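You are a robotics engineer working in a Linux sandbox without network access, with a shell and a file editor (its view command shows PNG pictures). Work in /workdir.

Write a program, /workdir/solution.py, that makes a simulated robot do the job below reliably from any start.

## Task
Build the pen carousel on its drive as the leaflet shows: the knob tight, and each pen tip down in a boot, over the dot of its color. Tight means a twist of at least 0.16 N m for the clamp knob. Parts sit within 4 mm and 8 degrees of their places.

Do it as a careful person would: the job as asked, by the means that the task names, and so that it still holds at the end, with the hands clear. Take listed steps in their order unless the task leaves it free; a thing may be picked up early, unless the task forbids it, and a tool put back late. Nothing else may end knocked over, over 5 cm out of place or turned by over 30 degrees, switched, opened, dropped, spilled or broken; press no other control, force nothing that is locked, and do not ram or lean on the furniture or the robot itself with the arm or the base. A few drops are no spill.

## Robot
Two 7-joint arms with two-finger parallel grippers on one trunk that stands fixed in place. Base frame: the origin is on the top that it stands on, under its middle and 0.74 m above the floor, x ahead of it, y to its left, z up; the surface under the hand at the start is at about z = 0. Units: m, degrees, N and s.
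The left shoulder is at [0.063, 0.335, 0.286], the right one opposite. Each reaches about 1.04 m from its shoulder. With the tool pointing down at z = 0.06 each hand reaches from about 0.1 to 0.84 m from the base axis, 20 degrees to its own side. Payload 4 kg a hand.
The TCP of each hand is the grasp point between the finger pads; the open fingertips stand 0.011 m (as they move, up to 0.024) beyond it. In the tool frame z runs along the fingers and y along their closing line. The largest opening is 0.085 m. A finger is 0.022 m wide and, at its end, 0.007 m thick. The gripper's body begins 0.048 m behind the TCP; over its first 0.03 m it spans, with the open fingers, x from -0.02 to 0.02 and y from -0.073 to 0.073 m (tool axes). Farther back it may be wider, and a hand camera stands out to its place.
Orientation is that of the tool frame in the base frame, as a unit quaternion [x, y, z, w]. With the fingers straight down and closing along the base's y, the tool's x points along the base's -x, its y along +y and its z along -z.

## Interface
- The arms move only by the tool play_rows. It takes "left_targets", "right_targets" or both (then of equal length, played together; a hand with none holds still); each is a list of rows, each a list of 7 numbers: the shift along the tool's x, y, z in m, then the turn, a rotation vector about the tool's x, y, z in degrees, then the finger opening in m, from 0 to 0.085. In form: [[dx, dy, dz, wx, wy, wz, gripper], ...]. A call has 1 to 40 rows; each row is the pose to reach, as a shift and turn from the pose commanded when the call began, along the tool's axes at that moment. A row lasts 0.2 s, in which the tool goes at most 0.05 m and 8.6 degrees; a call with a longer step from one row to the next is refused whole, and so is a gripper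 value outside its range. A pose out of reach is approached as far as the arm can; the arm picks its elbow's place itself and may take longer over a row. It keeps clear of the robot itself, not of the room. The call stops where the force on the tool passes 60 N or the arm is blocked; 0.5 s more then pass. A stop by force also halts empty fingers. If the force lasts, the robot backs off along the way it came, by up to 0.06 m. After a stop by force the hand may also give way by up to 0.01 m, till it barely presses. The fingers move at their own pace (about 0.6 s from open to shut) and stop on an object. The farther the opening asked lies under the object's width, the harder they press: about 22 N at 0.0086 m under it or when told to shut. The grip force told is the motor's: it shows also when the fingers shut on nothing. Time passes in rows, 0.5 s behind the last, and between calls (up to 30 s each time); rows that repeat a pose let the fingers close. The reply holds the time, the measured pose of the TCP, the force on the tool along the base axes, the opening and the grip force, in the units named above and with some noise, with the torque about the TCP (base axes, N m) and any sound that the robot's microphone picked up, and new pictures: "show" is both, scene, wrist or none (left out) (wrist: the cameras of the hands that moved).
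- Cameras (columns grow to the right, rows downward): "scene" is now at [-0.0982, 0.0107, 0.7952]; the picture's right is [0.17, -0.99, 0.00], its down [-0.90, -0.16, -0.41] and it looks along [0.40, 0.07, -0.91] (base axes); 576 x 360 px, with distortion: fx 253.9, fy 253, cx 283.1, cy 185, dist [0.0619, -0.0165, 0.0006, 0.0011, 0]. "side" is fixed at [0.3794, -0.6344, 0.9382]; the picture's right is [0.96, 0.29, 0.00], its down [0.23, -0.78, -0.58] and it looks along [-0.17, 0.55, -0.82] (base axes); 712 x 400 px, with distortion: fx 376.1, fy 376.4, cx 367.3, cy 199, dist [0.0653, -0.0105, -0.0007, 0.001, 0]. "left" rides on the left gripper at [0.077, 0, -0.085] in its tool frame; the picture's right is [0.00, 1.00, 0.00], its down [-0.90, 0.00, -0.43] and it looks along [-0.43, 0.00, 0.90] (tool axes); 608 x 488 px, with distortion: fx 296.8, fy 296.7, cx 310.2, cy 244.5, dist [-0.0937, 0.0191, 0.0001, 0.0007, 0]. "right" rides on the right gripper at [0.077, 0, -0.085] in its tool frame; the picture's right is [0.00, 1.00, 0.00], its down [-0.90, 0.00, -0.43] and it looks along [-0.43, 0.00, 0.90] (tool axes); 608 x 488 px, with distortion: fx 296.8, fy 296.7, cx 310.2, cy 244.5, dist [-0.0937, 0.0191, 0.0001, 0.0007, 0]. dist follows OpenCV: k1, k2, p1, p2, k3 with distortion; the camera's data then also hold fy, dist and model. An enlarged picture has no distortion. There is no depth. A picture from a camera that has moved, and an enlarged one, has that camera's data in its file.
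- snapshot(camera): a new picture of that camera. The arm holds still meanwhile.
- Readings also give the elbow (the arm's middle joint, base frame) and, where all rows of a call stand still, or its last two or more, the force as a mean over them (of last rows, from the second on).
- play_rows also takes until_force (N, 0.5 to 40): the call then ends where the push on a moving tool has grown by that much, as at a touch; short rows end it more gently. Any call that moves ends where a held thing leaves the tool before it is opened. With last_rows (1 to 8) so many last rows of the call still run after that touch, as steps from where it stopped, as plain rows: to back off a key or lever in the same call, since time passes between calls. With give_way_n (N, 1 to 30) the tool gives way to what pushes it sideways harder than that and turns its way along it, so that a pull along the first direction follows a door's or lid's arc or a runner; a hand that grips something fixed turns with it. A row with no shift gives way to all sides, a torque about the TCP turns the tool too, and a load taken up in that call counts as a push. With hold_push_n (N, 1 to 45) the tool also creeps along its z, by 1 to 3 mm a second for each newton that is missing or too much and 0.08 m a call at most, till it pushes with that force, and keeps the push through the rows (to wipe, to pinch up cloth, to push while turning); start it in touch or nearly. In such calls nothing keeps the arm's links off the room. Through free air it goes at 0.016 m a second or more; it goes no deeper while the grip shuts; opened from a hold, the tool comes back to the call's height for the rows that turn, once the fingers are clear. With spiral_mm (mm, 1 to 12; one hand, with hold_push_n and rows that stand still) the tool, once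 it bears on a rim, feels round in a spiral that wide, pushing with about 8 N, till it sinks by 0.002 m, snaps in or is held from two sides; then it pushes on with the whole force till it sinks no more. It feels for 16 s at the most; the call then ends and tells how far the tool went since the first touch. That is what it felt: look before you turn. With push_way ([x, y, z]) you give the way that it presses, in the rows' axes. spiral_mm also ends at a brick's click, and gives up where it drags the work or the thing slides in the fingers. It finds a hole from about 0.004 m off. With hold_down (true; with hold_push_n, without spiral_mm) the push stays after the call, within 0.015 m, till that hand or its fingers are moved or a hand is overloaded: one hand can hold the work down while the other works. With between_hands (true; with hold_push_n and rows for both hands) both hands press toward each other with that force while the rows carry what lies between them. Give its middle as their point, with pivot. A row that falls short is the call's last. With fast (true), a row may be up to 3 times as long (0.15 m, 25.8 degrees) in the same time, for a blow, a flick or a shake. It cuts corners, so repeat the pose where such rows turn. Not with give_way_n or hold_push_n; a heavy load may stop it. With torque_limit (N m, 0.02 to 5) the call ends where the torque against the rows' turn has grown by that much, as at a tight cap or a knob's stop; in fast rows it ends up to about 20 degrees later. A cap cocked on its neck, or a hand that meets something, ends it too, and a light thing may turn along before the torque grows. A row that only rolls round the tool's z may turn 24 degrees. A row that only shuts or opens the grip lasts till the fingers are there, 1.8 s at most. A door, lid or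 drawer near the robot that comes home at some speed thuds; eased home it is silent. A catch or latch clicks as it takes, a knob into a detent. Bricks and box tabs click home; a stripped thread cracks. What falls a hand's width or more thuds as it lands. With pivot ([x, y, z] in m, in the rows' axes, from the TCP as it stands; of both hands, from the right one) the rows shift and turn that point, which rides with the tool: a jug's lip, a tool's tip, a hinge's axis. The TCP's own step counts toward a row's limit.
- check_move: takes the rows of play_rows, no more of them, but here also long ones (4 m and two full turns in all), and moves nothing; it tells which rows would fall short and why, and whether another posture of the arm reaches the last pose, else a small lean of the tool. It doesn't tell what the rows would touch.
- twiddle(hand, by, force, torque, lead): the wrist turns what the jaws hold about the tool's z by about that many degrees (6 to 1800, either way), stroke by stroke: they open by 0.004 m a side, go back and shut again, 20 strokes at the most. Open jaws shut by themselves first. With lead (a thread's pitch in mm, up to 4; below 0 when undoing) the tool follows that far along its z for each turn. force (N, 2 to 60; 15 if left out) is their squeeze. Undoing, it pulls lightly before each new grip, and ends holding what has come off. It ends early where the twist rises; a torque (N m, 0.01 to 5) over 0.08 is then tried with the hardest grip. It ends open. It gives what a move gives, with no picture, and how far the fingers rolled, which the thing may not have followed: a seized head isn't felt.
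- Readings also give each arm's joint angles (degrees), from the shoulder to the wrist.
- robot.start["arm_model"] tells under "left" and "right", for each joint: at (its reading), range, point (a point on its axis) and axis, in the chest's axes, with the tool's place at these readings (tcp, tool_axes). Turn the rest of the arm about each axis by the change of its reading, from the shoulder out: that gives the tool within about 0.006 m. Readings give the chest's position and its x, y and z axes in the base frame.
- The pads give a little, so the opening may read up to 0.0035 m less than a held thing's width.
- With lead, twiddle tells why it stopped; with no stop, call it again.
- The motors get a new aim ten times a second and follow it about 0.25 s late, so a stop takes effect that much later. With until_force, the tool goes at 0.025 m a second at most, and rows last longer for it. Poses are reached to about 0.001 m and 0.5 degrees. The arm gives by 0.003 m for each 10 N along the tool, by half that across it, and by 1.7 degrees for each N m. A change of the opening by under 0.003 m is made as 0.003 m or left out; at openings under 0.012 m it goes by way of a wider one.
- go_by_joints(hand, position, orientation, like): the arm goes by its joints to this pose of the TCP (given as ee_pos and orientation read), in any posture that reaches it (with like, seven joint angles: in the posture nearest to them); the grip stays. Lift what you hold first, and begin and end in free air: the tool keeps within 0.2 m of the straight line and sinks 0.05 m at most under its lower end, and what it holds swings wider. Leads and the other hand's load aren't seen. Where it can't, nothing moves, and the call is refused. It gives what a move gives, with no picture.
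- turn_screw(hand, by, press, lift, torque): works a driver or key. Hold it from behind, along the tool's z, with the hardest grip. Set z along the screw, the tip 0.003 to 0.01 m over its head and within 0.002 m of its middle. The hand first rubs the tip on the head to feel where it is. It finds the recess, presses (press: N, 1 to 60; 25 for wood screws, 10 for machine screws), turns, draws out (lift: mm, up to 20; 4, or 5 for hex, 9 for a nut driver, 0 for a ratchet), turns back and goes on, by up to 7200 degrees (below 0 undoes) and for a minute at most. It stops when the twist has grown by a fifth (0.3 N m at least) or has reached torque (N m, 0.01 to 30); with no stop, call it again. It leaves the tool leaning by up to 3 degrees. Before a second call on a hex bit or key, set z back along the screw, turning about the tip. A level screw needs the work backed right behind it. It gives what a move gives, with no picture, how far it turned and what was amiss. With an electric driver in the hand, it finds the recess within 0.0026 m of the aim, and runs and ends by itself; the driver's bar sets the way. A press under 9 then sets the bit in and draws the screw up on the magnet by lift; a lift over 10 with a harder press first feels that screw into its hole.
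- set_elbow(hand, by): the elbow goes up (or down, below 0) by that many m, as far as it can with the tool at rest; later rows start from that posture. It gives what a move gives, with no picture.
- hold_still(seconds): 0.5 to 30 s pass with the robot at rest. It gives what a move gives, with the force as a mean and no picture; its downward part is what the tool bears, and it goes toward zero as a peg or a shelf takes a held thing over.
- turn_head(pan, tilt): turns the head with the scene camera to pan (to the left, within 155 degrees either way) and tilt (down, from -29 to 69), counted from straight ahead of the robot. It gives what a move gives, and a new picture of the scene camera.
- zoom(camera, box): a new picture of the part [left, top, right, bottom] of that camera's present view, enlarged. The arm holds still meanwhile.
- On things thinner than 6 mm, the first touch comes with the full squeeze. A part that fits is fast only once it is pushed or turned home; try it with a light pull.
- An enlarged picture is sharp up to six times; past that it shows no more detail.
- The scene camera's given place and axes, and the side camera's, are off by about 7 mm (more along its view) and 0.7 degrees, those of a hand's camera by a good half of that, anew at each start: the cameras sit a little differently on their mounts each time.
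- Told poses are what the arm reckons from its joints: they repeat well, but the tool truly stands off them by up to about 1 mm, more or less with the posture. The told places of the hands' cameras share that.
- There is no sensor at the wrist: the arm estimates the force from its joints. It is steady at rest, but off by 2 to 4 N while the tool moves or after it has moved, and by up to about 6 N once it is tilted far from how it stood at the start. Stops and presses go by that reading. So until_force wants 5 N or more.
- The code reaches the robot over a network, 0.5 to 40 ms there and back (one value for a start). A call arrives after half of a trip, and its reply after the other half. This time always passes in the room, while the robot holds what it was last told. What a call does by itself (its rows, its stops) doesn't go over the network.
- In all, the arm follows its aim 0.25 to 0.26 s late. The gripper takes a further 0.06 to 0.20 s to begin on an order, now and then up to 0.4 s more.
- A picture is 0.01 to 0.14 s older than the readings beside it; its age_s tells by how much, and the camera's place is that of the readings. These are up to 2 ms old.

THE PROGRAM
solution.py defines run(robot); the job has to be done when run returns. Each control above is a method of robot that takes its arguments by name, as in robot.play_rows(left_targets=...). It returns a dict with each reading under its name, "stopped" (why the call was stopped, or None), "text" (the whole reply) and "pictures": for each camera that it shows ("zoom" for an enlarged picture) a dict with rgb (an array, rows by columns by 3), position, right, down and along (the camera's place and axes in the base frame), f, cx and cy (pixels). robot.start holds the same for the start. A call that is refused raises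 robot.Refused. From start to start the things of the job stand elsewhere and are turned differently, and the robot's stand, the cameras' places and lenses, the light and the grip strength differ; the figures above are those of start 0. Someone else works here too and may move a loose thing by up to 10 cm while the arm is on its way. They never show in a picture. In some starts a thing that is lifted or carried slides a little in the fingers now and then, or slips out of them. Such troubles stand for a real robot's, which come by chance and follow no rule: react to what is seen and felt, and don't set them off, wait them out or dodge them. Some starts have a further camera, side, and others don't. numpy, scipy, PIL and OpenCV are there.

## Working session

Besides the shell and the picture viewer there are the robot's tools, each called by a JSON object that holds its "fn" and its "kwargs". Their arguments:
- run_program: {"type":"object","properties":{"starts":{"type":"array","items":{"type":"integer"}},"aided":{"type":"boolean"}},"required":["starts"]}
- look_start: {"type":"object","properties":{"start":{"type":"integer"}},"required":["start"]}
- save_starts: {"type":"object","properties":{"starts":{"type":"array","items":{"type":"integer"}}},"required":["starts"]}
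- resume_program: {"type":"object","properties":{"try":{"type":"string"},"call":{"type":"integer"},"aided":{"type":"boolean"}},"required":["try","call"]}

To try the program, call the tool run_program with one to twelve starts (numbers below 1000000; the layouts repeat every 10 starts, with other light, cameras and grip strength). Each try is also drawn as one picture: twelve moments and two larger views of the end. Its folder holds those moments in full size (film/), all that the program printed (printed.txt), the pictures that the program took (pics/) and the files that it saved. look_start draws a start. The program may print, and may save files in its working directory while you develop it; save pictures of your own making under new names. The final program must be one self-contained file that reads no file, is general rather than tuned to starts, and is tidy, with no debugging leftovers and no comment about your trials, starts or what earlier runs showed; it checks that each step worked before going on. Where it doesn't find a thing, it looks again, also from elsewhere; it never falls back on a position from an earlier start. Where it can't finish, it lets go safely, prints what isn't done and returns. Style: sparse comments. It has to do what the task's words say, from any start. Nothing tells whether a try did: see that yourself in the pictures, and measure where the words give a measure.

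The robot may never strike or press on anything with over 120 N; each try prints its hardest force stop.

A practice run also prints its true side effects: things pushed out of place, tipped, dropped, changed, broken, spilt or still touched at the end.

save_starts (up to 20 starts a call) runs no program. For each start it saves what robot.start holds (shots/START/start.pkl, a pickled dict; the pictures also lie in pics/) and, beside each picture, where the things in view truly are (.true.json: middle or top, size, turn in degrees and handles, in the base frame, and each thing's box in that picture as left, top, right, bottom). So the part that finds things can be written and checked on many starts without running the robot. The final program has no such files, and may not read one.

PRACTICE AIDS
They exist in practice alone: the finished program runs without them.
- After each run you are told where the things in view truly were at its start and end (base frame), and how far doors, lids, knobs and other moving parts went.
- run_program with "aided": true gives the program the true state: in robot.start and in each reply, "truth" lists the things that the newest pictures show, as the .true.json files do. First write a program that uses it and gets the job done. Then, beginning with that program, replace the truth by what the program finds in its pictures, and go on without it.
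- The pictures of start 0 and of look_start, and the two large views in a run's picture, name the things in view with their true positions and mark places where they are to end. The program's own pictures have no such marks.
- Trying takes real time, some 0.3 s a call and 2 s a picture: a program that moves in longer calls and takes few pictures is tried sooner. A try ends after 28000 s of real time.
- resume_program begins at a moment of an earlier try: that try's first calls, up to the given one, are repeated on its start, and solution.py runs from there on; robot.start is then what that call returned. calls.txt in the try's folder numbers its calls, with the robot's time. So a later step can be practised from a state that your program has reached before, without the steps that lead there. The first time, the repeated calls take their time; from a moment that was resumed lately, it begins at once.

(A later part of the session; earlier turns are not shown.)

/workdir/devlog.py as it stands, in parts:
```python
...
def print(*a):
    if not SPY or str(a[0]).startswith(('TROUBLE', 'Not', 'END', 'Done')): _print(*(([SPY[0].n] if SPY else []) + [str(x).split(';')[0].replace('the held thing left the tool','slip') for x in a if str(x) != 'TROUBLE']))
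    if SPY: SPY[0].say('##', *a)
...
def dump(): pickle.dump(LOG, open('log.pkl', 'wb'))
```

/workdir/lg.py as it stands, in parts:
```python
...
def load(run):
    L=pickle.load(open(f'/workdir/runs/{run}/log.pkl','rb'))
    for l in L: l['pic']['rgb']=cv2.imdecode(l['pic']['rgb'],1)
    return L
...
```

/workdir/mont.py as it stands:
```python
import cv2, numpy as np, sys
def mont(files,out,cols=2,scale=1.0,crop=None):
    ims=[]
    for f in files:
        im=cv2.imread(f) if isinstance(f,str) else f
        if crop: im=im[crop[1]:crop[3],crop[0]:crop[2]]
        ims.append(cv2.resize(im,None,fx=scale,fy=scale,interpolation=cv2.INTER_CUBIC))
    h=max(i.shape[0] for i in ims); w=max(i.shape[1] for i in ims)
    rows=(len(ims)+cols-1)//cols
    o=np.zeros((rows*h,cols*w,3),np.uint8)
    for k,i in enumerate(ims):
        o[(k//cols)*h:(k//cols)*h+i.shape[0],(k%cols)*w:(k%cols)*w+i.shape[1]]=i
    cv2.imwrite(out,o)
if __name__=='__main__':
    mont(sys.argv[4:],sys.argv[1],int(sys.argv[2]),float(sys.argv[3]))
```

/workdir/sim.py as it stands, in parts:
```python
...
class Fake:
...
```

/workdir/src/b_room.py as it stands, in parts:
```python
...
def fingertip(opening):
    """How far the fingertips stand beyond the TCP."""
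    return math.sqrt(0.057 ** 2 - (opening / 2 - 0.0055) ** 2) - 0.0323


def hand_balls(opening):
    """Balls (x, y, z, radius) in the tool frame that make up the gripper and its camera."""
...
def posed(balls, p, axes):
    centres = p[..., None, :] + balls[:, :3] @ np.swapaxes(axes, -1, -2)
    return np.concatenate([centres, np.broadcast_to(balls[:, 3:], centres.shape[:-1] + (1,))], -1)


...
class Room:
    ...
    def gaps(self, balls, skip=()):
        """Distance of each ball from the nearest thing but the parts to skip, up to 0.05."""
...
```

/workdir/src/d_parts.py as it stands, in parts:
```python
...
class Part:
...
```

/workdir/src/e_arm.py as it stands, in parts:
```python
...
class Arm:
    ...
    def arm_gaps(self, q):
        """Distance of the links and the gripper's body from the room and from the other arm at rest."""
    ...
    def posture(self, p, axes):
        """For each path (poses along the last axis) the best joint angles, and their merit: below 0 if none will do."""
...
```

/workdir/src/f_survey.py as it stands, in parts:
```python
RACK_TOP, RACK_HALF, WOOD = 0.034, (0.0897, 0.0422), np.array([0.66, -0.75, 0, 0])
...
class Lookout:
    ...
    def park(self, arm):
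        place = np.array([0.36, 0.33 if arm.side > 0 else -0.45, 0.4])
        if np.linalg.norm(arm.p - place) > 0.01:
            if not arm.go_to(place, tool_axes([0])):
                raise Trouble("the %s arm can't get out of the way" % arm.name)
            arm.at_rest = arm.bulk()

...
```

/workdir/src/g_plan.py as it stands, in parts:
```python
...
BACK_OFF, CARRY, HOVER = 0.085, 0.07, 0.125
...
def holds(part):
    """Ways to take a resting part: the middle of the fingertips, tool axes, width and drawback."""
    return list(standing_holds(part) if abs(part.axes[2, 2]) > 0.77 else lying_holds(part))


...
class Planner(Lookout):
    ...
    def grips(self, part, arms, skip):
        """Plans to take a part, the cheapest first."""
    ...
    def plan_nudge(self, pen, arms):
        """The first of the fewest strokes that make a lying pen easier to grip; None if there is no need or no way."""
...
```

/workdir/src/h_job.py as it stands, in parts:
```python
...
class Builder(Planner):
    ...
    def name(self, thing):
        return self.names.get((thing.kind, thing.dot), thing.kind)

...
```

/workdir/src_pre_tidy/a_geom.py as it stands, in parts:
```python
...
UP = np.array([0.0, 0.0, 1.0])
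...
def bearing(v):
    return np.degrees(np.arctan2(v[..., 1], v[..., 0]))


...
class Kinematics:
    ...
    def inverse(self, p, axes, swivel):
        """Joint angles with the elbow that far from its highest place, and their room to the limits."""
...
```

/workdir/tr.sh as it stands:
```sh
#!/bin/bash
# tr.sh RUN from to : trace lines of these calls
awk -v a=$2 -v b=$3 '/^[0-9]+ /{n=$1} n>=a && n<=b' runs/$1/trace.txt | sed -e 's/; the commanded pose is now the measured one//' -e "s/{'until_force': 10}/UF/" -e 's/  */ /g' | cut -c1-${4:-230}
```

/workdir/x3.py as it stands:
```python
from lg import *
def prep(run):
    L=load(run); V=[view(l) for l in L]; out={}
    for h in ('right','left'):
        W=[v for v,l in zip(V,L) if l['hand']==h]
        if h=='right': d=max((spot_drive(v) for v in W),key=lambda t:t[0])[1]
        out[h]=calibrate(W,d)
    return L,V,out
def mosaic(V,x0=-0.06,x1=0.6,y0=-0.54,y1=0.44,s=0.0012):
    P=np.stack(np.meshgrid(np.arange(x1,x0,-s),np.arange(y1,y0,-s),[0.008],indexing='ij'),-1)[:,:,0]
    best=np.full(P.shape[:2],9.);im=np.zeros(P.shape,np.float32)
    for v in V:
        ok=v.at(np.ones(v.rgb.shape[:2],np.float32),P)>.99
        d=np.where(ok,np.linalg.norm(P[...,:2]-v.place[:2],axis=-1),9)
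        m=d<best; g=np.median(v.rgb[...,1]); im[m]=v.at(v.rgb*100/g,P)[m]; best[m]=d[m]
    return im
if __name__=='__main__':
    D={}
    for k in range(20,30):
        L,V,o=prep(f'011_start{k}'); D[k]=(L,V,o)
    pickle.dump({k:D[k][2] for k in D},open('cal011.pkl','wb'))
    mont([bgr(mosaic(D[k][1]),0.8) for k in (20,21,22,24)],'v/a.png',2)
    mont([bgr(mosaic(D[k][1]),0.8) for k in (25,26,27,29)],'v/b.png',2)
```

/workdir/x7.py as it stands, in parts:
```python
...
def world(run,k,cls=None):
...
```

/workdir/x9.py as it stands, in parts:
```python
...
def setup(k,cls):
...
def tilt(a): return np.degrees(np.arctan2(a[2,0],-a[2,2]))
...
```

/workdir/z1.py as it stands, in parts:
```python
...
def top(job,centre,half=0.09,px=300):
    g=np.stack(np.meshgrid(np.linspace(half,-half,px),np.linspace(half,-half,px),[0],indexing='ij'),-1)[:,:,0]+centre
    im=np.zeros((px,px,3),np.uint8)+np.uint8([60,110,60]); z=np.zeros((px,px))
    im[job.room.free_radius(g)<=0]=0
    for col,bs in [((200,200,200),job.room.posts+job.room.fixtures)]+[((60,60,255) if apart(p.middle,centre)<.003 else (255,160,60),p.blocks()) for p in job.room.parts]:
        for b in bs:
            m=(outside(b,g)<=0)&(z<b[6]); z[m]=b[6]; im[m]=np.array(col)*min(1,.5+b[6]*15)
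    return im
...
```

```bash
cd /workdir && ./tr.sh 028_start105 425 600 170 | grep -v "play_rows\|go_by" | head -120
```

```text
425 go_b r 1422+24.7 [ 0.3963 -0.1086 0.1868] q [ 37 23 -2 102 9 59 35] F [-1.0, -0.3, 0.0] w 0.0168 0.1 
426 go_b r 1424+1.8 [ 0.447 -0.1532 0.1112] q [ 24 30 -1 107 1 43 41] F [-0.4, -0.1, 0.4] w 0.0168 0.0 
427 zoom r [219, 151, 408, 303] # 108
## track pen [ 0.4064 0.9515 -0. ] 0.89 0.89 
## colour 2 [2.68 0.71 0.1 1.2 0.77 1.14 2.77 4.62]
## take pen 2 right cost 4.0 [ 0.4475 -0.1524 0.0082] 0.0164 0.0284 0
428 play r 1426+2.5 [ 0.4474 -0.1526 0.0609] q [ 24 36 -1 109 1 35 41] F [-0.4, -1.3, 0.4] w 0.0288 0.0 (2, [1.0, -0.0, 50.0, 28.4]) 
429 play r 1429+2.3 [ 0.4475 -0.1521 0.0259] q [ 24 40 -1 110 1 30 40] F [0.5, 0.0, 0.2] w 0.0288 0.2 (8, [0.0, 0.0, 35.0, 28.4]) UF 
430 play r 1430+1.3 [ 0.4473 -0.1521 0.0257] q [ 24 40 -1 110 1 30 40] F [0.6, 0.1, 0.5] w 0.0163 20.6 (1, [0.0, 0.0, 0.0, 8.4]) 
431 play r 1432+1.7 [ 0.4473 -0.1525 0.0967] q [ 23 32 -2 108 2 41 40] F [-0.1, -0.9, 0.5] w 0.0163 20.3 (5, [0.0, 0.0, -70.0, 8.4]) 
## lay [ 0.45 -0.21 0.0089] cost 1.5
432 go_b r 1435+3.6 [ 0.4505 -0.2089 0.0963] q [ 18 30 -1 110 4 40 69] F [-0.4, -0.4, -0.7] w 0.0163 20.2 
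433 play r 1439+3.7 [ 0.45 -0.2091 0.0263] q [ 18 39 -1 113 5 29 67] F [-1.0, -0.6, 0.0] w 0.0163 19.9 (15, [2.4, 0.0, 70.0, 8.4]) UF 
434 play r 1440+1.2 [ 0.45 -0.2091 0.0266] q [ 18 39 -1 113 5 29 67] F [-0.8, -0.5, 0.1] w 0.024 0.1 (1, [0.0, 0.0, 0.0, 24.3]) 
435 play r 1441+1.3 [ 0.4504 -0.209 0.0617] q [ 17 34 -1 112 5 34 68] F [-0.6, -0.4, -0.6] w 0.024 0.1 (3, [-1.2, 0.0, -35.0, 24.3]) 
436 play r 1442+1.1 [ 0.4498 -0.2062 0.1114] q [ 18 29 0 109 3 42 69] F [-0.7, -0.3, -0.4] w 0.024 0.1 (2, [1.2, -0.0, -50.0, 24.3]) 
437 go_b r 1455+12.4 [ 0.4199 -0.33 0.17 ] q [ -1 17 0 114 0 48 50] F [-1.4, -1.4, -0.1] w 0.024 0.1 
438 go_b r 1459+4.1 [ 0.4502 -0.2964 0.0865] q [-57 57 -50 108 -3 43 111] F [-2.2, -4.0, 0.4] w 0.024 0.1 
439 zoom r [223, 139, 403, 284] # 109
## track pen [-1.3835 1.6326 -0. ] 0.85 0.85 
## colour 2 [2.72 0.7 0.07 1.17 0.76 1.18 2.73 4.66]
## take pen 2 right cost 0.9 [ 0.4486 -0.2084 0.0082] 0.012 0.024 45
440 play r 1461+2.0 [ 0.4482 -0.2346 0.0617] q [-50 60 -50 114 -4 32 108] F [-2.3, -2.0, 0.3] w 0.024 0.1 (2, [25.9, -1.6, 61.4, 24.0]) 
441 play r 1463+2.3 [ 0.4484 -0.2345 0.0268] q [-49 64 -47 113 -2 28 109] F [-2.4, -2.8, 0.5] w 0.024 0.0 (8, [-24.7, 0.0, 24.7, 24.0]) UF 
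442 play r 1464+1.2 [ 0.4485 -0.2346 0.027 ] q [-49 64 -47 113 -2 28 109] F [-2.5, -2.8, 0.5] w 0.012 18.1 (1, [0.0, 0.0, 0.0, 4.0]) 
443 play r 1466+1.7 [ 0.4484 -0.2356 0.0973] q [-52 56 -53 113 -5 36 105] F [-1.0, -1.5, -0.1] w 0.012 18.6 (5, [49.5, 0.0, -49.5, 4.0]) 
444 go_b r 1471+4.6 [ 0.4201 -0.3297 0.1704] q [ -2 17 -2 114 1 49 49] F [-0.7, -0.2, 0.3] w 0.012 18.1 
445 go_b r 1474+3.7 [0.2962 0.0244 0.2117] q [ 62 37 -33 98 54 87 35] F [-0.6, -2.9, 1.0] w 0.012 18.7 
446 go_b r 1476+1.9 [0.2968 0.0244 0.1866] q [ 51 48 -54 99 64 98 24] F [-0.6, -1.6, 2.0] w 0.012 18.6 
447 zoom r [214, 197, 415, 358] # 110
## load pen [-0.7148 -0.946 -0.4425] 0.81 [ 0.6653 -3.5217 -1.1974] 0.88
## pen [-1.0692 -0.8231 0.004 ] [ 0.6537 -3.4193 -1.1762] 0.85
448 zoom r [120, 49, 389, 266] # 111
## carrier [ 0.4441 -1.0831 1.4187] 2.1 0.69
449 play r 1478+1.7 [0.2961 0.0261 0.1842] q [ 54 49 -52 97 64 100 24] F [-1.0, -2.5, 1.3] w 0.012 18.5 (1, [2.6, 1.2, 0.2, 4.0]) 
450 play r 1482+3.9 [0.2959 0.0258 0.1039] q [ 56 58 -48 100 69 95 16] F [1.8, -3.8, 2.3] w 0.012 18.0 (16, [58.2, 2.0, 54.8, 4.0]) UF 
## seat Seat(kind='pen', dot=2) fall 2.5 cost 0.6 [ 0.2423 -0.3332 -0.4934]
451 play r 1483+1.1 [0.2956 0.0258 0.1043] q [ 56 58 -48 100 69 95 16] F [0.4, -3.5, 0.6] w 0.0168 0.0 (1, [0.0, 0.0, 0.0, 17.0]) 
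452 play r 1484+1.4 [0.2955 0.0263 0.1395] q [ 56 54 -50 99 67 97 19] F [-0.5, -2.8, -0.1] w 0.0168 0.1 (3, [-25.5, -0.9, -24.0, 17.0]) 
453 play r 1486+1.1 [0.2422 0.0576 0.1628] q [ 64 53 -49 92 62 102 20] F [-0.4, -3.4, 1.7] w 0.0168 0.1 (2, [25.5, 0.9, -61.0, 17.0]) 
454 zoom r [250, 160, 375, 260] # 112
## confirm pen [ 0.2448 -0.2733 0.7598] 0.83
455 go_b r 1510+24.5 [ 0.3605 -0.4498 0.3999] q [-20 1 2 88 0 90 22] F [-0.1, 0.1, -0.3] w 0.0168 0.0 
456 go_b l 1514+3.9 [ 0.2031 -0.2716 0.1328] q [ 58 43 -30 87 30 37 -16] F [0.1, 0.6, -0.4] w 0.0168 0.1 
457 go_b l 1515+1.1 [ 0.2039 -0.2712 0.108 ] q [ 59 44 -28 89 31 33 -17] F [-0.5, -0.7, 0.0] w 0.0168 0.0 
458 zoom l [223, 137, 400, 279] # 113
## track pen [-0.9982 -2.3191 0. ] 0.77 0.95 
## colour 5 [1.68 1.32 1.13 1.99 1.17 0.05 3.66 3.63]
## take pen 5 left cost 6.4 [ 0.2072 -0.3249 0.0082] 0.012 0.016 20
459 play l 1519+3.7 [ 0.2069 -0.3029 0.0635] q [ 62 51 -25 84 33 32 -18] F [-1.2, -1.0, -0.7] w 0.0168 0.0 (2, [14.0, 1.2, 52.9, 16.0]) 
460 play l 1521+2.4 [ 0.2061 -0.3027 0.0279] q [ 63 54 -22 85 34 27 -20] F [-1.1, 0.1, 0.0] w 0.0168 0.1 (8, [-12.0, 0.0, 32.9, 16.0]) UF 
461 play l 1522+1.1 [ 0.2061 -0.3025 0.0281] q [ 63 54 -22 85 34 27 -20] F [-1.1, 0.1, 0.0] w 0.012 19.5 (1, [0.0, 0.0, 0.0, 4.0]) 
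462 play l 1524+1.8 [ 0.2062 -0.302 0.0989] q [ 61 48 -27 83 31 35 -16] F [-1.5, -0.4, -1.4] w 0.012 20.1 (5, [23.9, 0.0, -65.8, 4.0]) 
## lay [0.42 0.15 0.0089] cost 3.6
463 go_b l 1540+15.7 [0.4218 0.1719 0.1596] q [ 8 21 -2 115 -25 44 98] F [-1.3, -2.0, -0.9] w 0.012 19.6 
464 go_b l 1541+1.5 [0.4218 0.1716 0.0989] q [ 10 28 1 119 -34 35 109] F [-0.4, -0.3, 0.3] w 0.012 20.1 
465 play l 1545+3.5 [0.4218 0.1721 0.0293] q [ 5 38 -6 122 -40 22 118] F [-1.6, -0.5, 1.1] w 0.012 19.9 (14, [-21.6, 0.0, 66.6, 4.0]) UF 
466 play l 1546+1.2 [0.4217 0.1721 0.0293] q [ 5 38 -6 122 -40 22 118] F [-1.6, -0.5, 1.1] w 0.0197 0.0 (1, [0.0, 0.0, 0.0, 20.0]) 
467 play l 1547+1.3 [0.4221 0.1721 0.0645] q [ 7 33 -3 121 -36 28 113] F [-1.4, -0.9, -2.1] w 0.0197 0.0 (3, [10.8, 0.0, -33.3, 20.0]) 
468 play l 1548+1.2 [0.4223 0.1981 0.1111] q [ 7 26 2 119 -32 38 111] F [-1.1, -0.4, -0.9] w 0.0197 0.1 (2, [-10.8, 0.0, -51.7, 20.0]) 
469 go_b l 1569+20.9 [0.3617 0.331 0.4003] q [ 3 -2 3 91 0 90 0] F [0.0, -1.0, -1.7] w 0.0197 0.0 
470 go_b r 1575+5.7 [0.2985 0.0294 0.2076] q [ 63 38 -31 97 53 86 35] F [-0.1, -2.5, 1.3] w 0.0168 0.1 
471 go_b r 1582+7.2 [0.42 0.0632 0.0866] q [ 25 42 -1 116 88 -39 -32] F [-1.5, -2.0, 0.7] w 0.0168 0.0 
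472 zoom r [222, 139, 403, 284] # 114
## track pen [ 1.8353 2.929 -0. ] 0.63 0.85 
## colour 5 [1.58 1.42 1.32 2.12 1.37 0.23 3.84 3.54]
## take pen 5 right cost 1.5 [0.4218 0.1529 0.0082] 0.012 0.024 45
473 play r 1585+2.8 [0.4209 0.1265 0.0613] q [ 31 48 -4 109 83 -34 -33] F [-1.7, -2.8, -0.2] w 0.024 0.1 (2, [26.9, 1.8, 62.4, 24.0]) 
474 play r 1587+2.3 [0.4223 0.1264 0.0266] q [ 32 52 -3 109 77 -36 -26] F [-1.4, -1.5, 1.7] w 0.024 0.1 (8, [-24.7, 0.0, 24.7, 24.0]) UF 
475 play r 1589+1.4 [0.4223 0.1265 0.0269] q [ 32 52 -3 109 77 -35 -25] F [-1.4, -1.5, 1.9] w 0.012 18.5 (1, [0.0, 0.0, 0.0, 4.0]) 
476 play r 1591+1.9 [0.4218 0.1263 0.0968] q [ 31 43 -3 109 90 -34 -41] F [-0.7, -1.6, 0.2] w 0.012 18.5 (5, [49.5, 0.0, -49.5, 4.0]) 
477 go_b r 1596+5.0 [0.3587 0.023 0.1369] q [ 33 23 -19 127 62 6 -49] F [-1.1, -1.7, 0.9] w 0.012 18.4 
478 go_b r 1601+5.6 [ 0.2982 -0.065 0.1889] q [ 24 29 0 104 -29 72 -38] F [1.1, 0.1, -2.2] w 0.012 19.3 
479 zoom r [214, 196, 415, 358] # 115
## load pen [-1.1803 1.2135 -0.7217] 0.76 [ 0.5687 -2.076 -0.9116] 0.82
## pen [-1.952 1.1137 1.0465] [ 0.5298 -3.6452 -0.8753] 0.82
480 zoom r [87, 13, 388, 254] # 116
## carrier [0.1762 1.6127 0.9928] 2.5 0.75
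481 play r 1604+2.2 [ 0.3018 -0.0639 0.1873] q [ 22 31 -1 103 -31 75 -35] F [-0.2, -0.3, -1.3] w 0.012 19.1 (1, [3.0, -2.9, -0.5, 4.0]) 
482 play r 1607+3.9 [ 0.3018 -0.0637 0.1072] q [ 21 40 -1 107 -33 64 -28] F [0.4, 0.3, -0.2] w 0.012 18.8 (16, [50.5, 1.3, 62.0, 4.0]) UF 
## seat Seat(kind='pen', dot=5) fall 2.9 cost 1.5 [ 0.0087 -0.0604 -0.1064]
483 play r 1609+1.7 [ 0.3018 -0.0637 0.1074] q [ 21 40 -1 107 -33 64 -28] F [0.5, 0.2, -0.1] w 0.0168 0.1 (1, [0.0, 0.0, 0.0, 17.0]) 
484 play r 1610+1.3 [ 0.3014 -0.0639 0.1423] q [ 21 36 -1 106 -32 68 -31] F [-1.8, 1.1, -2.7] w 0.0168 0.0 (3, [-22.1, -0.6, -27.1, 17.0]) 
485 play r 1612+1.2 [ 0.3479 -0.0913 0.1731] q [ 17 36 1 97 -29 78 -32] F [-0.6, 0.2, -1.9] w 0.0168 0.2 (2, [22.1, 0.6, -57.9, 17.0]) 
486 zoom r [252, 161, 376, 260] # 117
## confirm pen [-0.1585 0.4416 0.5632] 0.93
## TROUBLE the fingers have no room at the yellow pen
487 go_b r 1631+19.2 [ 0.2296 -0.3806 0.2805] q [-16 -17 1 125 0 72 0] F [-0.4, -0.3, -0.2] w 0.0168 0.0 
488 zoom r [124, 0, 484, 290] # 118
489 go_b r 1634+3.1 [ 0.2611 -0.3553 0.1645] q [ 5 8 -1 131 10 54 27] F [0.0, 0.0, 0.5] w 0.0168 0.0 
490 zoom r [201, 111, 426, 291] # 119
491 go_b r 1638+4.3 [ 0.2374 -0.4228 0.1649] q [-37 7 6 133 -12 53 -29] F [0.2, -0.8, 0.7] w 0.0168 0.0 
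492 zoom r [201, 112, 425, 291] # 120
493 go_b r 1641+3.0 [ 0.2685 -0.3956 0.1647] q [-18 12 0 126 0 57 -2] F [0.3, -0.5, -0.4] w 0.0168 0.0 
494 zoom r [200, 111, 425, 292] # 121
## hunt pen 3 [ 0.2298 -0.3818 0.01 ] 3
## locate pen [ 0.2297 -0.3812 0.0095] [0.91 0.42 0.02] support 0.85 colour 0.97 open 0.20
## TROUBLE the fingers have no room at the yellow pen
495 go_b r 1660+18.9 [ 0.2296 -0.3816 0.2803] q [-18 -17 0 125 0 72 1] F [0.0, -0.3, -0.2] w 0.0168 0.1 
496 zoom r [124, 0, 484, 290] # 122
497 go_b r 1663+2.8 [ 0.2617 -0.3549 0.1644] q [ 5 8 -1 131 11 54 27] F [0.5, 0.0, -0.2] w 0.0168 0.1 
498 zoom r [200, 111, 425, 291] # 123
499 go_b r 1667+4.3 [ 0.237 -0.4227 0.1649] q [-41 7 2 132 -12 53 -30] F [-0.7, -0.4, 0.2] w 0.0168 0.1 
500 zoom r [200, 111, 424, 291] # 124
501 go_b r 1670+3.0 [ 0.269 -0.3954 0.1644] q [-18 12 0 126 0 57 -1] F [-0.2, -0.4, 0.2] w 0.0168 0.0 
502 zoom r [200, 111, 425, 291] # 125
## hunt pen 3 [ 0.23 -0.3816 0.01 ] 3
## locate pen [ 0.2296 -0.3811 0.0094] [0.91 0.42 0.02] support 0.83 colour 0.94 open 0.21
## TROUBLE the fingers have no room at the yellow pen
503 go_b r 1692+21.6 [ 0.2295 -0.3814 0.28 ] q [-18 -17 0 125 0 72 1] F [0.2, -1.0, -0.3] w 0.0168 0.0 
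504 zoom r [124, 0, 484, 290] # 126
505 go_b r 1695+3.0 [ 0.2617 -0.3549 0.1645] q [ 5 8 -1 131 11 54 27] F [-0.2, -0.9, -0.6] w 0.0168 0.1 
506 zoom r [200, 111, 425, 291] # 127
507 go_b r 1699+4.3 [ 0.237 -0.4229 0.1646] q [-38 7 5 133 -12 53 -28] F [0.0, -0.7, 0.3] w 0.0168 0.2 
508 zoom r [200, 111, 425, 291] # 128
509 go_b r 1702+3.1 [ 0.2684 -0.3958 0.1644] q [-19 12 0 126 0 57 -1] F [-0.9, -0.7, -0.3] w 0.0168 0.0 
510 zoom r [200, 111, 425, 291] # 129
## hunt pen 3 [ 0.2299 -0.3817 0.01 ] 3
## locate pen [ 0.2296 -0.381 0.0092] [0.9 0.43 0.01] support 0.76 colour 0.95 open 0.19
## TROUBLE the fingers have no room at the yellow pen
```

```bash
cd /workdir && ./tr.sh 028_start105 530 620 170 | grep "##" | head -30; cat g4.py; cat z1.py | head -40; python3 g4.py 028_start105:119 028_start105:120 028_start105:121 028_start105:118
```

```text
## hunt pen 3 [ 0.2294 -0.3817 0.01 ] 3
## locate pen [ 0.2297 -0.3812 0.0097] [0.91 0.42 0.03] support 0.84 colour 0.96 open 0.22
## TROUBLE the fingers have no room at the yellow pen
## hunt pen 3 [ 0.2301 -0.3815 0.01 ] 3
## locate pen [ 0.2297 -0.3813 0.0098] [0.91 0.42 0.02] support 0.85 colour 0.95 open 0.21
## track pen [0.6395 0.6382 0. ] 0.80 0.8 
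## colour 3 [3.7 0.72 1.24 0.09 1.29 2.1 1.76 3.78]
## track pen [-1.121 -1.1329 -0. ] 0.87 0.87 
## colour 3 [3.72 0.72 1.23 0.14 1.39 2.08 1.7 3.77]
## track pen [-1.3481 0.6778 -0. ] 0.93 0.93 
## colour 3 [3.68 0.7 1.1 0.11 1.21 2.04 1.71 3.81]
## nudge 3 left cost 8.0 [ 0.2279 -0.3811 0.0098] 0.025 [ 0.0125 -0.025 0. ] [ 0.2129 -0.3601 0.0287] -30
## track pen [ 0.204 -2.3211 -0. ] 0.95 0.95 
## track pen [ 2.4244 -0.3608 0. ] 0.88 0.88 
## colour 3 [3.73 0.75 1.23 0.07 1.24 2.11 1.75 3.77]
## take pen 3 right cost 3.4 [ 0.2417 -0.4061 0.0098] 0.012 0.024 35
## load pen [-1.6567 -1.4223 -0.939 ] 0.93 [-0.5689 2.0235 0.9783] 0.91
## pen [-3.0246 -1.4082 1.6038] [-0.4366 -0.2861 0.7847] 0.95
## carrier [-0.2779 -0.8094 0.352 ] 1.6 0.33
## seat Seat(kind='pen', dot=3) fall 3.0 cost 1.2 [ 0.5509 -0.6884 -0.0399]
## confirm pen [ 0.4223 -0.1649 1.513 ] 0.81
## review pen 0 [-0.4548 -2.9949 -0.0825] 0.76
## review pen 6 [-2.2922 -0.4233 0.3273] 0.83
## review pen 7 [-2.3145 -2.1454 -0.038 ] 0.84
## review pen 1 [ 1.1685 -2.3684 -0.0445] 0.79
## review pen 4 [0.0424 0.6023 0.342 ] 0.8
## review pen 2 [ 1.4003 -1.2637 0.2919] 0.77
## review pen 5 [-1.368 0.559 0.3299] 0.82
## review pen 3 [0.7305 0.4948 0.2951] 0.81
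## hunt pen 0 [ 0.3534 -0.005 0.01 ] 3
from lg import *
ims=[]; cache={}
for a in sys.argv[1:]:
    r,i=a.split(':'); run=glob.glob('runs/*'+r)[-1][5:] if '_' not in r else r
    if run not in cache: cache[run]=load(run)
    im=bgr(cache[run][int(i)],.8); cv2.putText(im,a[-12:],(5,25),0,.8,(0,255,255),2); ims.append(cv2.resize(im,(400,321),interpolation=cv2.INTER_AREA))
mont(ims,'v/a.png',4)
# top views of the rooms
from x9 import *
def top(job,centre,half=0.09,px=300):
    g=np.stack(np.meshgrid(np.linspace(half,-half,px),np.linspace(half,-half,px),[0],indexing='ij'),-1)[:,:,0]+centre
    im=np.zeros((px,px,3),np.uint8)+np.uint8([60,110,60]); z=np.zeros((px,px))
    im[job.room.free_radius(g)<=0]=0
    for col,bs in [((200,200,200),job.room.posts+job.room.fixtures)]+[((60,60,255) if apart(p.middle,centre)<.003 else (255,160,60),p.blocks()) for p in job.room.parts]:
        for b in bs:
            m=(outside(b,g)<=0)&(z<b[6]); z[m]=b[6]; im[m]=np.array(col)*min(1,.5+b[6]*15)
    return im
if __name__=='__main__':
    ims=[]
    for k in (0,1,2,5,6,7,9):
        job=setup(k,Planner)
        for p in job.room.parts:
            g=job.grips(p,job.arms)
            if not g or g[0].cost>2.6:
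                print(k,p.kind,p.dot,p.middle.round(3),g and round(g[0].cost,1))
                im=top(job,p.middle); cv2.putText(im,'L%d %s %s'%(k,p.dot,g and round(g[0].cost,1)),(5,15),0,.5,(255,255,255)); ims.append(im)
    ims+=[ims[0]*0]*(-len(ims)%4)
    cv2.imwrite('v/a.png',np.vstack([np.hstack(ims[i:i+4]) for i in range(0,len(ims),4)]))
```

View /workdir/v/a.png

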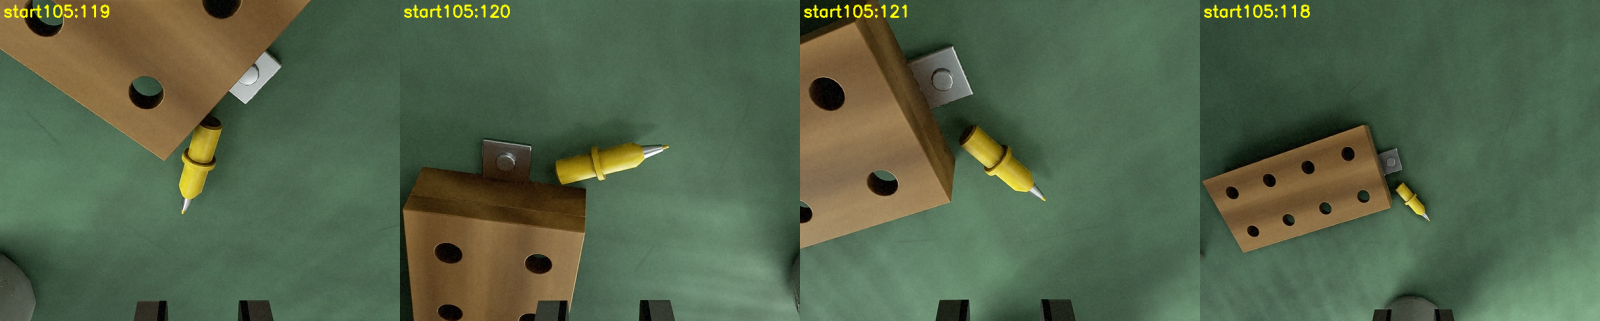

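```bash
cd /workdir && cat lg.py | head -40; cat > q10.py <<'EOF'
from x7 import *
from z1 import top
L,V,job=world('028_start105',105,Builder)
r=job.room
print(r.rack, job.drive)
pen=next(p for p in r.parts if p.kind=='pen' and p.dot==3)
print(pen.middle, pen.axes[:,2])
pickle.dump(dict(fixtures=r.fixtures,wall=r.wall,to_unknown=r.to_unknown,drive=job.drive,flats=job.flats,dots=job.arms[0].palette.dots,parts=[(p.kind,p.p,p.axes,p.dot) for p in r.parts]),open('v/room15.pkl','wb'))
r.parts=[pen]
for a in job.arms: job.park(a)
g=job.grips(pen,job.arms,[pen]); print(len(g),[ (x.arm.name,round(x.cost,1)) for x in g[:4]])
print(job.plan_nudge(pen,job.arms))
cv2.imwrite('v/a.png',top(job,pen.middle,0.2,600))
EOF
python3 q10.py
```

```text
import pickle,glob,time,sys
from mont import mont
exec(''.join(open(f).read() for f in sorted(glob.glob('/workdir/src/*.py'))))
np.set_printoptions(precision=4,suppress=True,linewidth=200)
def load(run):
    L=pickle.load(open(f'/workdir/runs/{run}/log.pkl','rb'))
    for l in L: l['pic']['rgb']=cv2.imdecode(l['pic']['rgb'],1)
    return L
def view(l,mount=np.zeros(6),offset=np.zeros(3)):
    r=l['read']; ax=Rotation.from_quat(r['orientation']).as_matrix()
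    return View(l['pic'],offset,mount,posed(hand_balls(min(r['width'],.085)),np.array(r['ee_pos'])-offset,ax))
def bgr(x,g=1.0): 
    x=x['pic']['rgb'] if isinstance(x,dict) else x.rgb if hasattr(x,'rgb') else x
    return np.ascontiguousarray((255*(np.clip(x,0,255)/255.)**g).astype(np.uint8)[:,:,::-1])
import re
def cals(run):
    out={}; first=None
    for l in open(f'/workdir/runs/{run}/trace.txt'):
        if l.startswith('## cal '):
            a=[np.array(x.split(),float) for x in re.findall(r'\[([^\]]*)\]',l)]
            first=a[0] if first is None else first
            out[l.split()[2]]=(a[1],a[0][:3]-first[:3])
    return out,first
def tagged(run,tag):
    T=open(f'/workdir/runs/{run}/trace.txt').read().split('\n'); out=[]; last=None; take=None
    for l in T:
        if re.match(r'\d+ zoom',l): last=int(l.split('#')[-1])
        if l.startswith('## take'): take=l.split()
        if l.startswith('##') and l[2:].split()[0]==tag: out.append((last,take,l))
    return out
def pose(l,offset=0):
    r=l['read']; return np.array(r['ee_pos'])-offset,Rotation.from_quat(r['orientation']).as_matrix()
def draw(im,v,part,col=(0,255,255)):
    for u in v.pixel(edges(v,part)[0]): cv2.circle(im,tuple(np.round(u).astype(int).tolist()),1,col,-1)
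    return im
cal right [ 0.3138 -0.0259  0.0263  0.1921] [-0.0019  0.0001  0.0074 -0.0024 -0.0034  0.0039] 40 0.14
cal left [ 0.3157 -0.0248  0.0263 -0.1485] [-0.0011 -0.0012 -0.0054 -0.0112 -0.0106  0.0003] 36 0.06
(np.float64(0.2741096666749712), np.float64(-0.27240817461496064), np.float64(90.1456390141033), 0.0897, 0.0422, 0, 0.034) [ 0.3138 -0.0259  0.0263  0.1921]
[ 0.2298 -0.3804  0.0082] [0.9061 0.4231 0.0037]
0 []
None
```

View /workdir/v/a.png

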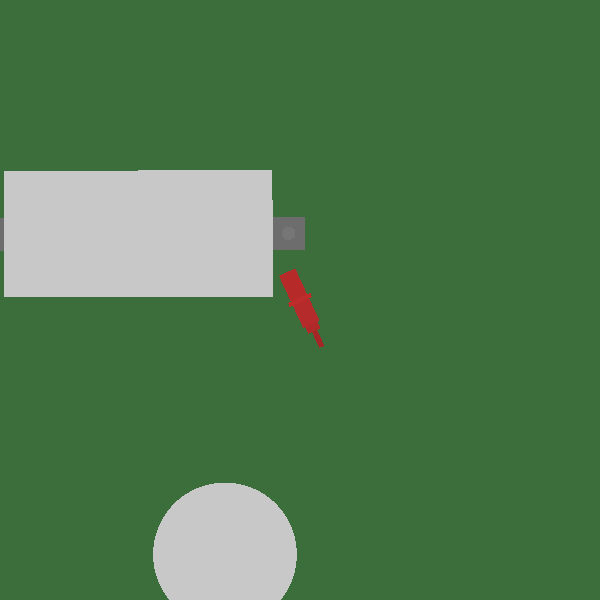

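```bash
cd /workdir && cat > q11.py <<'EOF'
from x9 import *
import x9
def setup15(cls):
    import shutil
    job=cls(Fake(5))
    for arm in job.arms: job.park(arm)
    d=pickle.load(open('v/room15.pkl','rb')); r=job.room
    r.fixtures,r.wall,r.to_unknown,r.unknown_top=d['fixtures'],d['wall'],d['to_unknown'],.3; job.drive,job.flats=d['drive'],d['flats']
    r.rack=next(b for b in r.fixtures if b[6]==RACK_TOP)
    r.parts=[Part(*p) for p in d['parts']]
    return job
if __name__=='__main__':
    job=setup15(Builder); r=job.room
    pen=next(p for p in r.parts if p.kind=='pen' and p.dot==3); r.parts=[pen]
    print(job.arms[1].kinematics.range, job.arms[1].kinematics.length, job.arms[1].shoulder)
    for tip,axes,width,dr in holds(pen):
        if dr>=1: continue
        p=tip-fingertip(width)*axes[:,2]
        back=p-BACK_OFF*axes[:,2]; path=np.array([back,p,p+CARRY*UP])
        gap=r.gaps(posed(hand_balls(width+.007),p,axes),[pen]).min()
        s='dist %.0f tilt %.0f az %.0f gap %.1f'%((tip-pen.p)@pen.axes[:,2]*1e3,tilt(axes),bearing(axes[:,0]),gap*1e3)
        for arm in job.arms:
            q,m=arm.posture(path[None],axes[None,None])
            q0,room=arm.kinematics.inverse(path,axes,np.zeros(3))
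            s+=' | %s %.2f q %s gap %.3f'%(arm.name[0],m[0],q0[1].round(),arm.arm_gaps(q0).min())
        print(s)
EOF
python3 q11.py
```

```text
[[-175.  175.]
 [-126.  126.]
 [-175.  175.]
 [   2.  145.]
 [-175.  175.]
 [-117.  117.]
 [-175.  175.]] [0.4208 0.3143 0.3095] [ 0.0599 -0.3303  0.2857]
dist 41 tilt 57 az -155 gap -7.3 | l -1.00 q [ 54.  96.   0.   4. -56.  94. 104.] gap -0.051 | r -1.00 q [   9.   60.   -0.  107.   14.   70. -176.] gap -0.059
dist 41 tilt -57 az 25 gap -7.3 | l -1.00 q [ 54.  96.   0.   4. -56.  94. -76.] gap -0.051 | r -1.00 q [  9.  60.  -0. 107.  14.  70.   4.] gap -0.059
dist 44 tilt 45 az -155 gap -6.0 | l -1.00 q [ 57.  84.  -0.  21. -45.  85. 106.] gap -0.008 | r -1.00 q [   8.   51.    0.  116.   14.   57. -176.] gap -0.008
dist 44 tilt -45 az 25 gap -6.0 | l -1.00 q [ 57.  84.  -0.  21. -45.  85. -74.] gap -0.008 | r -1.00 q [  8.  51.   0. 116.  14.  57.   4.] gap -0.008
dist 47 tilt 35 az -155 gap -5.0 | l -1.00 q [ 60.  80.   0.  25. -35.  80. 102.] gap 0.037 | r 0.80 q [   6.   44.    0.  124.   15.   46. -175.] gap 0.050
dist 47 tilt -35 az 25 gap -5.0 | l -1.00 q [ 60.  80.  -0.  25. -35.  80. -78.] gap 0.037 | r 1.00 q [  6.  44.   0. 124.  15.  46.   5.] gap 0.050
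dist 48 tilt 20 az -155 gap -5.0 | l -1.00 q [ 66.  76.  -0.  26. -20.  78.  93.] gap -0.015 | r 0.90 q [   1.   35.    0.  137.   18.   28. -173.] gap 0.050
dist 48 tilt -20 az 25 gap -5.0 | l -1.00 q [ 66.  76.  -0.  26. -20.  78. -87.] gap -0.015 | r 1.00 q [  1.  35.   0. 137.  18.  28.   7.] gap 0.050
dist 48 tilt 0 az -155 gap -5.0 | l -1.00 q [75. 80.  0. 15.  0. 85. 80.] gap 0.006 | r -1.00 q [ -14.   30.    0.  154.   -0.   -4. -141.] gap 0.050
dist 48 tilt 0 az 25 gap -5.0 | l -1.00 q [  75.   80.    0.   15.    0.   85. -100.] gap 0.006 | r -1.00 q [-14.  30.   0. 154.  -0.  -4.  39.] gap 0.050
dist 21 tilt 0 az -155 gap 11.1 | l -1.00 q [78. 84. -0.  4.  0. 92. 77.] gap 0.015 | r -1.00 q [ -19.   31.    0.  158.   -0.   -9. -135.] gap 0.050
dist 21 tilt 0 az 25 gap 11.1 | l -1.00 q [  78.   84.   -0.    4.    0.   92. -103.] gap 0.015 | r -1.00 q [-19.  31.   0. 158.  -0.  -9.  45.] gap 0.050
dist 21 tilt -20 az -155 gap 13.0 | l -1.00 q [86. 87.  0.  0. 19. 99. 71.] gap -0.098 | r -1.00 q [ -62.   49.   -0.  171.   29.  -44. -115.] gap 0.004
dist 21 tilt 20 az 25 gap 13.0 | l -1.00 q [  86.   87.    0.    0.   19.   99. -109.] gap -0.098 | r -1.00 q [-62.  49.  -0. 171.  29. -44.  65.] gap 0.004
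dist 24 tilt -40 az -155 gap 12.9 | l -1.00 q [ 92.  91.   0.   0.  36. 106.  67.] gap -0.060 | r -1.00 q [-103.   61.   -0.  163.   64.  -34. -104.] gap 0.036
dist 24 tilt 40 az 25 gap 12.9 | l -1.00 q [  92.   91.    0.    0.   36.  106. -113.] gap -0.060 | r -1.00 q [-103.   61.   -0.  163.   64.  -34.   76.] gap 0.036
dist 28 tilt -57 az -155 gap 6.5 | l -1.00 q [ 96.  96.   0.   0.  51. 112.  66.] gap -0.060 | r -1.00 q [-118.   69.   -0.  150.  -72.   32.   46.] gap 0.050
dist 28 tilt 57 az 25 gap 6.5 | l -1.00 q [  96.   96.    0.    0.   51.  112. -114.] gap -0.060 | r -1.00 q [-118.   69.   -0.  150.  -72.   32. -134.] gap 0.050
dist 34 tilt 0 az -155 gap -1.7 | l -1.00 q [77. 81.  0. 11. -0. 88. 78.] gap 0.016 | r -1.00 q [ -16.   31.    0.  156.   -0.   -7. -139.] gap 0.050
dist 34 tilt 0 az 25 gap -1.7 | l -1.00 q [  77.   81.    0.   11.   -0.   88. -102.] gap 0.016 | r -1.00 q [-16.  31.   0. 156.  -0.  -7.  41.] gap 0.050
dist 34 tilt 25 az -155 gap -5.0 | l -1.00 q [ 65.  77.   0.  27. -26.  78.  95.] gap -0.006 | r 0.80 q [   2.   37.    0.  135.   18.   32. -174.] gap 0.050
dist 34 tilt -25 az 25 gap -5.0 | l -1.00 q [ 65.  77.   0.  27. -26.  78. -85.] gap -0.006 | r 1.00 q [  2.  37.   0. 135.  18.  32.   6.] gap 0.050
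dist 34 tilt -25 az -155 gap 0.4 | l -1.00 q [ 87.  88.   0.   0.  24. 101.  71.] gap -0.100 | r -1.00 q [ -69.   55.   -0.  171.   33.  -50. -108.] gap 0.005
dist 34 tilt 25 az 25 gap 0.4 | l -1.00 q [  87.   88.    0.    0.   24.  101. -109.] gap -0.100 | r -1.00 q [-69.  55.  -0. 171.  33. -50.  72.] gap 0.005
dist 58 tilt 0 az -155 gap -5.0 | l -1.00 q [75. 79.  0. 17.  0. 84. 80.] gap 0.000 | r -1.00 q [ -12.   30.    0.  153.   -0.   -3. -143.] gap 0.050
dist 11 tilt 0 az -155 gap 20.0 | l -1.00 q [78. 86.  0.  0.  0. 94. 77.] gap 0.007 | r -1.00 q [ -22.   32.   -0.  159.   -0.  -11. -133.] gap 0.047
```

```bash
cd /workdir && cat z4.py; cat q4.py | head -40; cat sim.py; nproc; ls v/room*
```

```text
# planner coverage on strewn parts
from z1 import *
def strew(job,kind,rng):
    rack=job.room.fixtures[7]
    while True:
        c=np.array([rack[0]+.04,rack[1]+.09,0]) if kind in('pen','knob','sleeve','guide') else at_height(job.drive,0)+[0,.1,0]
        c=c+.29*np.sqrt(rng.uniform())*heading(rng.uniform(0,360)); way=rng.uniform(0,360)
        mk=lambda c:Part('pen',c+.0082*UP-.0275*heading(way),lying(way)) if kind=='pen' else Part(kind,c,rot('z',way))
        def clear(c,m,under=0):
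            pts=np.vstack(mk(c).solids()); bl=job.room.posts+job.room.fixtures
            if under:
                bl=[b for b in bl if b is not rack]+[block(np.array(rack[:2])+[0,s*.085],.03,0,(.005,.042),90) for s in(-1,1)]+[block(rack,.03,0,(.09,.042-under),90)]
            return min(outside(b,pts).min() for b in bl)>m and job.room.free_radius(pts).min()>.02 and c[0]>0
        if not clear(c,.015): continue
        if kind=='pen':
            d=heading(way+90)*rng.choice([-1,1])
            for _ in range(int(rng.uniform(0,45))):
                if not clear(c+.001*d,0.0003,.025): break
                c=c+.001*d
        return mk(c)
if __name__=='__main__':
    kind,n=sys.argv[1],int(sys.argv[2]); rng=np.random.default_rng(1); ims=[]; costs=[]; t=time.time()
    for k in map(int,sys.argv[3:]):
        job=setup(k,Planner); job.room.parts=[]
        for seat in SEATS[:12]*(kind=='pen'):
            x=job.seated(seat); x.fitted=True; job.room.parts.append(x)
        for i in range(n):
            p=strew(job,kind,rng); job.room.parts.append(p); g=job.grips(p,job.arms); costs.append((g[0].cost,g[0].width) if g else (99,0))
            if not g:
                im=top(job,p.middle,.12,240); cv2.putText(im,'L%d %s'%(k,p.middle[:2].round(2)),(5,15),0,.5,(255,255,255)); ims.append(im)
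            job.room.parts.remove(p)
    c=np.array(costs); print(len(c),'none',(c[:,0]==99).sum(),'>3',(c[:,0]>3).sum(),'collar',(c[:,1]==.003).sum(),'nib',(c[:,1]==.006).sum(),'%.2fs each'%((time.time()-t)/len(c)))
    if ims:
        ims=ims[:20]; ims+=[ims[0]*0]*(-len(ims)%5)
        cv2.imwrite('v/a.png',np.vstack([np.hstack(ims[i:i+5]) for i in range(0,len(ims),5)]))
from z1 import *
job=setup(0,Planner); pens={p.dot:p for p in job.room.parts if p.kind=='pen'}
job.room.parts=[pens[6],pens[4]]
for seat in SEATS[:12]:
    x=job.seated(seat); x.fitted=True; job.room.parts.append(x)
g,b=pens[6],pens[4]; print(g.middle,bearing(g.axes[:,2]),b.middle,bearing(b.axes[:,2]))
a=top(job,g.middle,0.07,560)
L=load('027_start90'); im=cv2.resize(bgr(L[90],.8),(698,560)); cv2.imwrite('v/a.png',np.hstack([a,im]))
for p in (g,b):
    G=job.grips(p,job.arms); print(p.dot,[(round(x.cost,1),x.arm.name[0],round(tilt(x.axes)),round(np.degrees(np.arcsin(x.axes[2,1]))),x.opening) for x in G[:4]])
# kinematic stand-in for the robot, to test planning offline
import pickle, numpy as np
from scipy.spatial.transform import Rotation
class Fake:
    class Refused(Exception): pass
    def __init__(s,k):
        s.start=pickle.load(open(f'/workdir/shots/{k}/start.pkl','rb')); s.o=dict(s.start); s.n=0; s.arms={}; s.zs=[]
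    def go_by_joints(s,hand,position,orientation,like):
        if s.o[hand+'_finger_force']>2:
            a=np.array(s.o[hand+'_joint angles']); n=int(np.abs(np.array(like)-a).max()/2)+1; s.zs+=list(s.arms[hand].kinematics.forward(np.linspace(a,like,n))[2][:,2])
        o=s.o=dict(s.o); o['clock']+=np.abs(np.array(like)-o[hand+'_joint angles']).max()/20+.5
        o[hand+'_ee_pos']=position; o[hand+'_orientation']=orientation; o[hand+'_joint angles']=like; s.n+=1; o['stopped']=None
        return o
    def play_rows(s,left_targets=None,right_targets=None,**kw):
        hand='left' if left_targets else 'right'; rows=np.array(left_targets or right_targets); o=s.o=dict(s.o); s.n+=1
        d=np.diff(np.vstack([np.zeros(7),rows]),axis=0); assert np.linalg.norm(d[:,:3],axis=1).max()<=.05 and np.linalg.norm(d[:,3:6],axis=1).max()<=8.6 and len(rows)<=40 and 0<=rows[-1,6]<=.085
        R=Rotation.from_quat(o[hand+'_orientation']); p=np.array(o[hand+'_ee_pos'])+R.apply(rows[-1,:3]); R=R*Rotation.from_rotvec(rows[-1,3:6],degrees=True)
        q,room=s.arms[hand].kinematics.inverse(p+np.zeros((37,1)),R.as_matrix(),np.linspace(-90,90,37)); i=np.abs(q-o[hand+'_joint angles']).max(1).argmin()
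        if room[i].min()<0: print('   !! joint limit',q[i].round())
        w=rows[-1,6]; 
        if abs(w-o[hand+'_width'])>1e-6 and not (o[hand+'_finger_force']>2 and w<o[hand+'_width']):
            shut=w<o[hand+'_width']-.004 and np.abs(rows[-1,:3]).max()<1e-6
            o[hand+'_finger_force']=20 if shut else 0; o[hand+'_width']=w+(.002 if shut and (abs(w-.012)<1e-5 or w==0) else .008 if shut else 0)
        o[hand+'_ee_pos']=p.tolist(); o[hand+'_orientation']=R.as_quat().tolist(); o[hand+'_joint angles']=q[i].tolist(); o['clock']+=.2*len(rows)+.5; o['stopped']=None
        return o
    def twiddle(s,**kw):
        o=s.o=dict(s.o); o['stopped']='the twist at the wrist rose'; o['text']='fingers rolled: 2.0'; return o
2
v/room0.pkl
v/room1.pkl
v/room15.pkl
v/room2.pkl
v/room3.pkl
v/room5.pkl
v/room6.pkl
v/room7.pkl
v/room8.pkl
v/room9.pkl
```

```bash
cd /workdir && cat > q12.py <<'EOF'
from x9 import *
import matplotlib
EOF
python3 -c "import matplotlib; print(matplotlib.__version__)"; cat > q12.py <<'EOF'
from x9 import *
from z1 import top
ims=[]
for k in (0,1,2,3,5,6,7,8,9):
    job=setup(k,Planner)
    im=top(job,np.array([.28,-.03,0]),.46,500); cv2.putText(im,'L%d'%k,(5,20),0,.7,(255,255,255),2); ims.append(im[80:420])
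cv2.imwrite('v/a.png',np.vstack([np.hstack(ims[i:i+3]) for i in range(0,9,3)]))
EOF
python3 q12.py
```

```text
Traceback (most recent call last):
  File "<string>", line 1, in <module>
    import matplotlib; print(matplotlib.__version__)
    ^^^^^^^^^^^^^^^^^
ModuleNotFoundError: No module named 'matplotlib'
```

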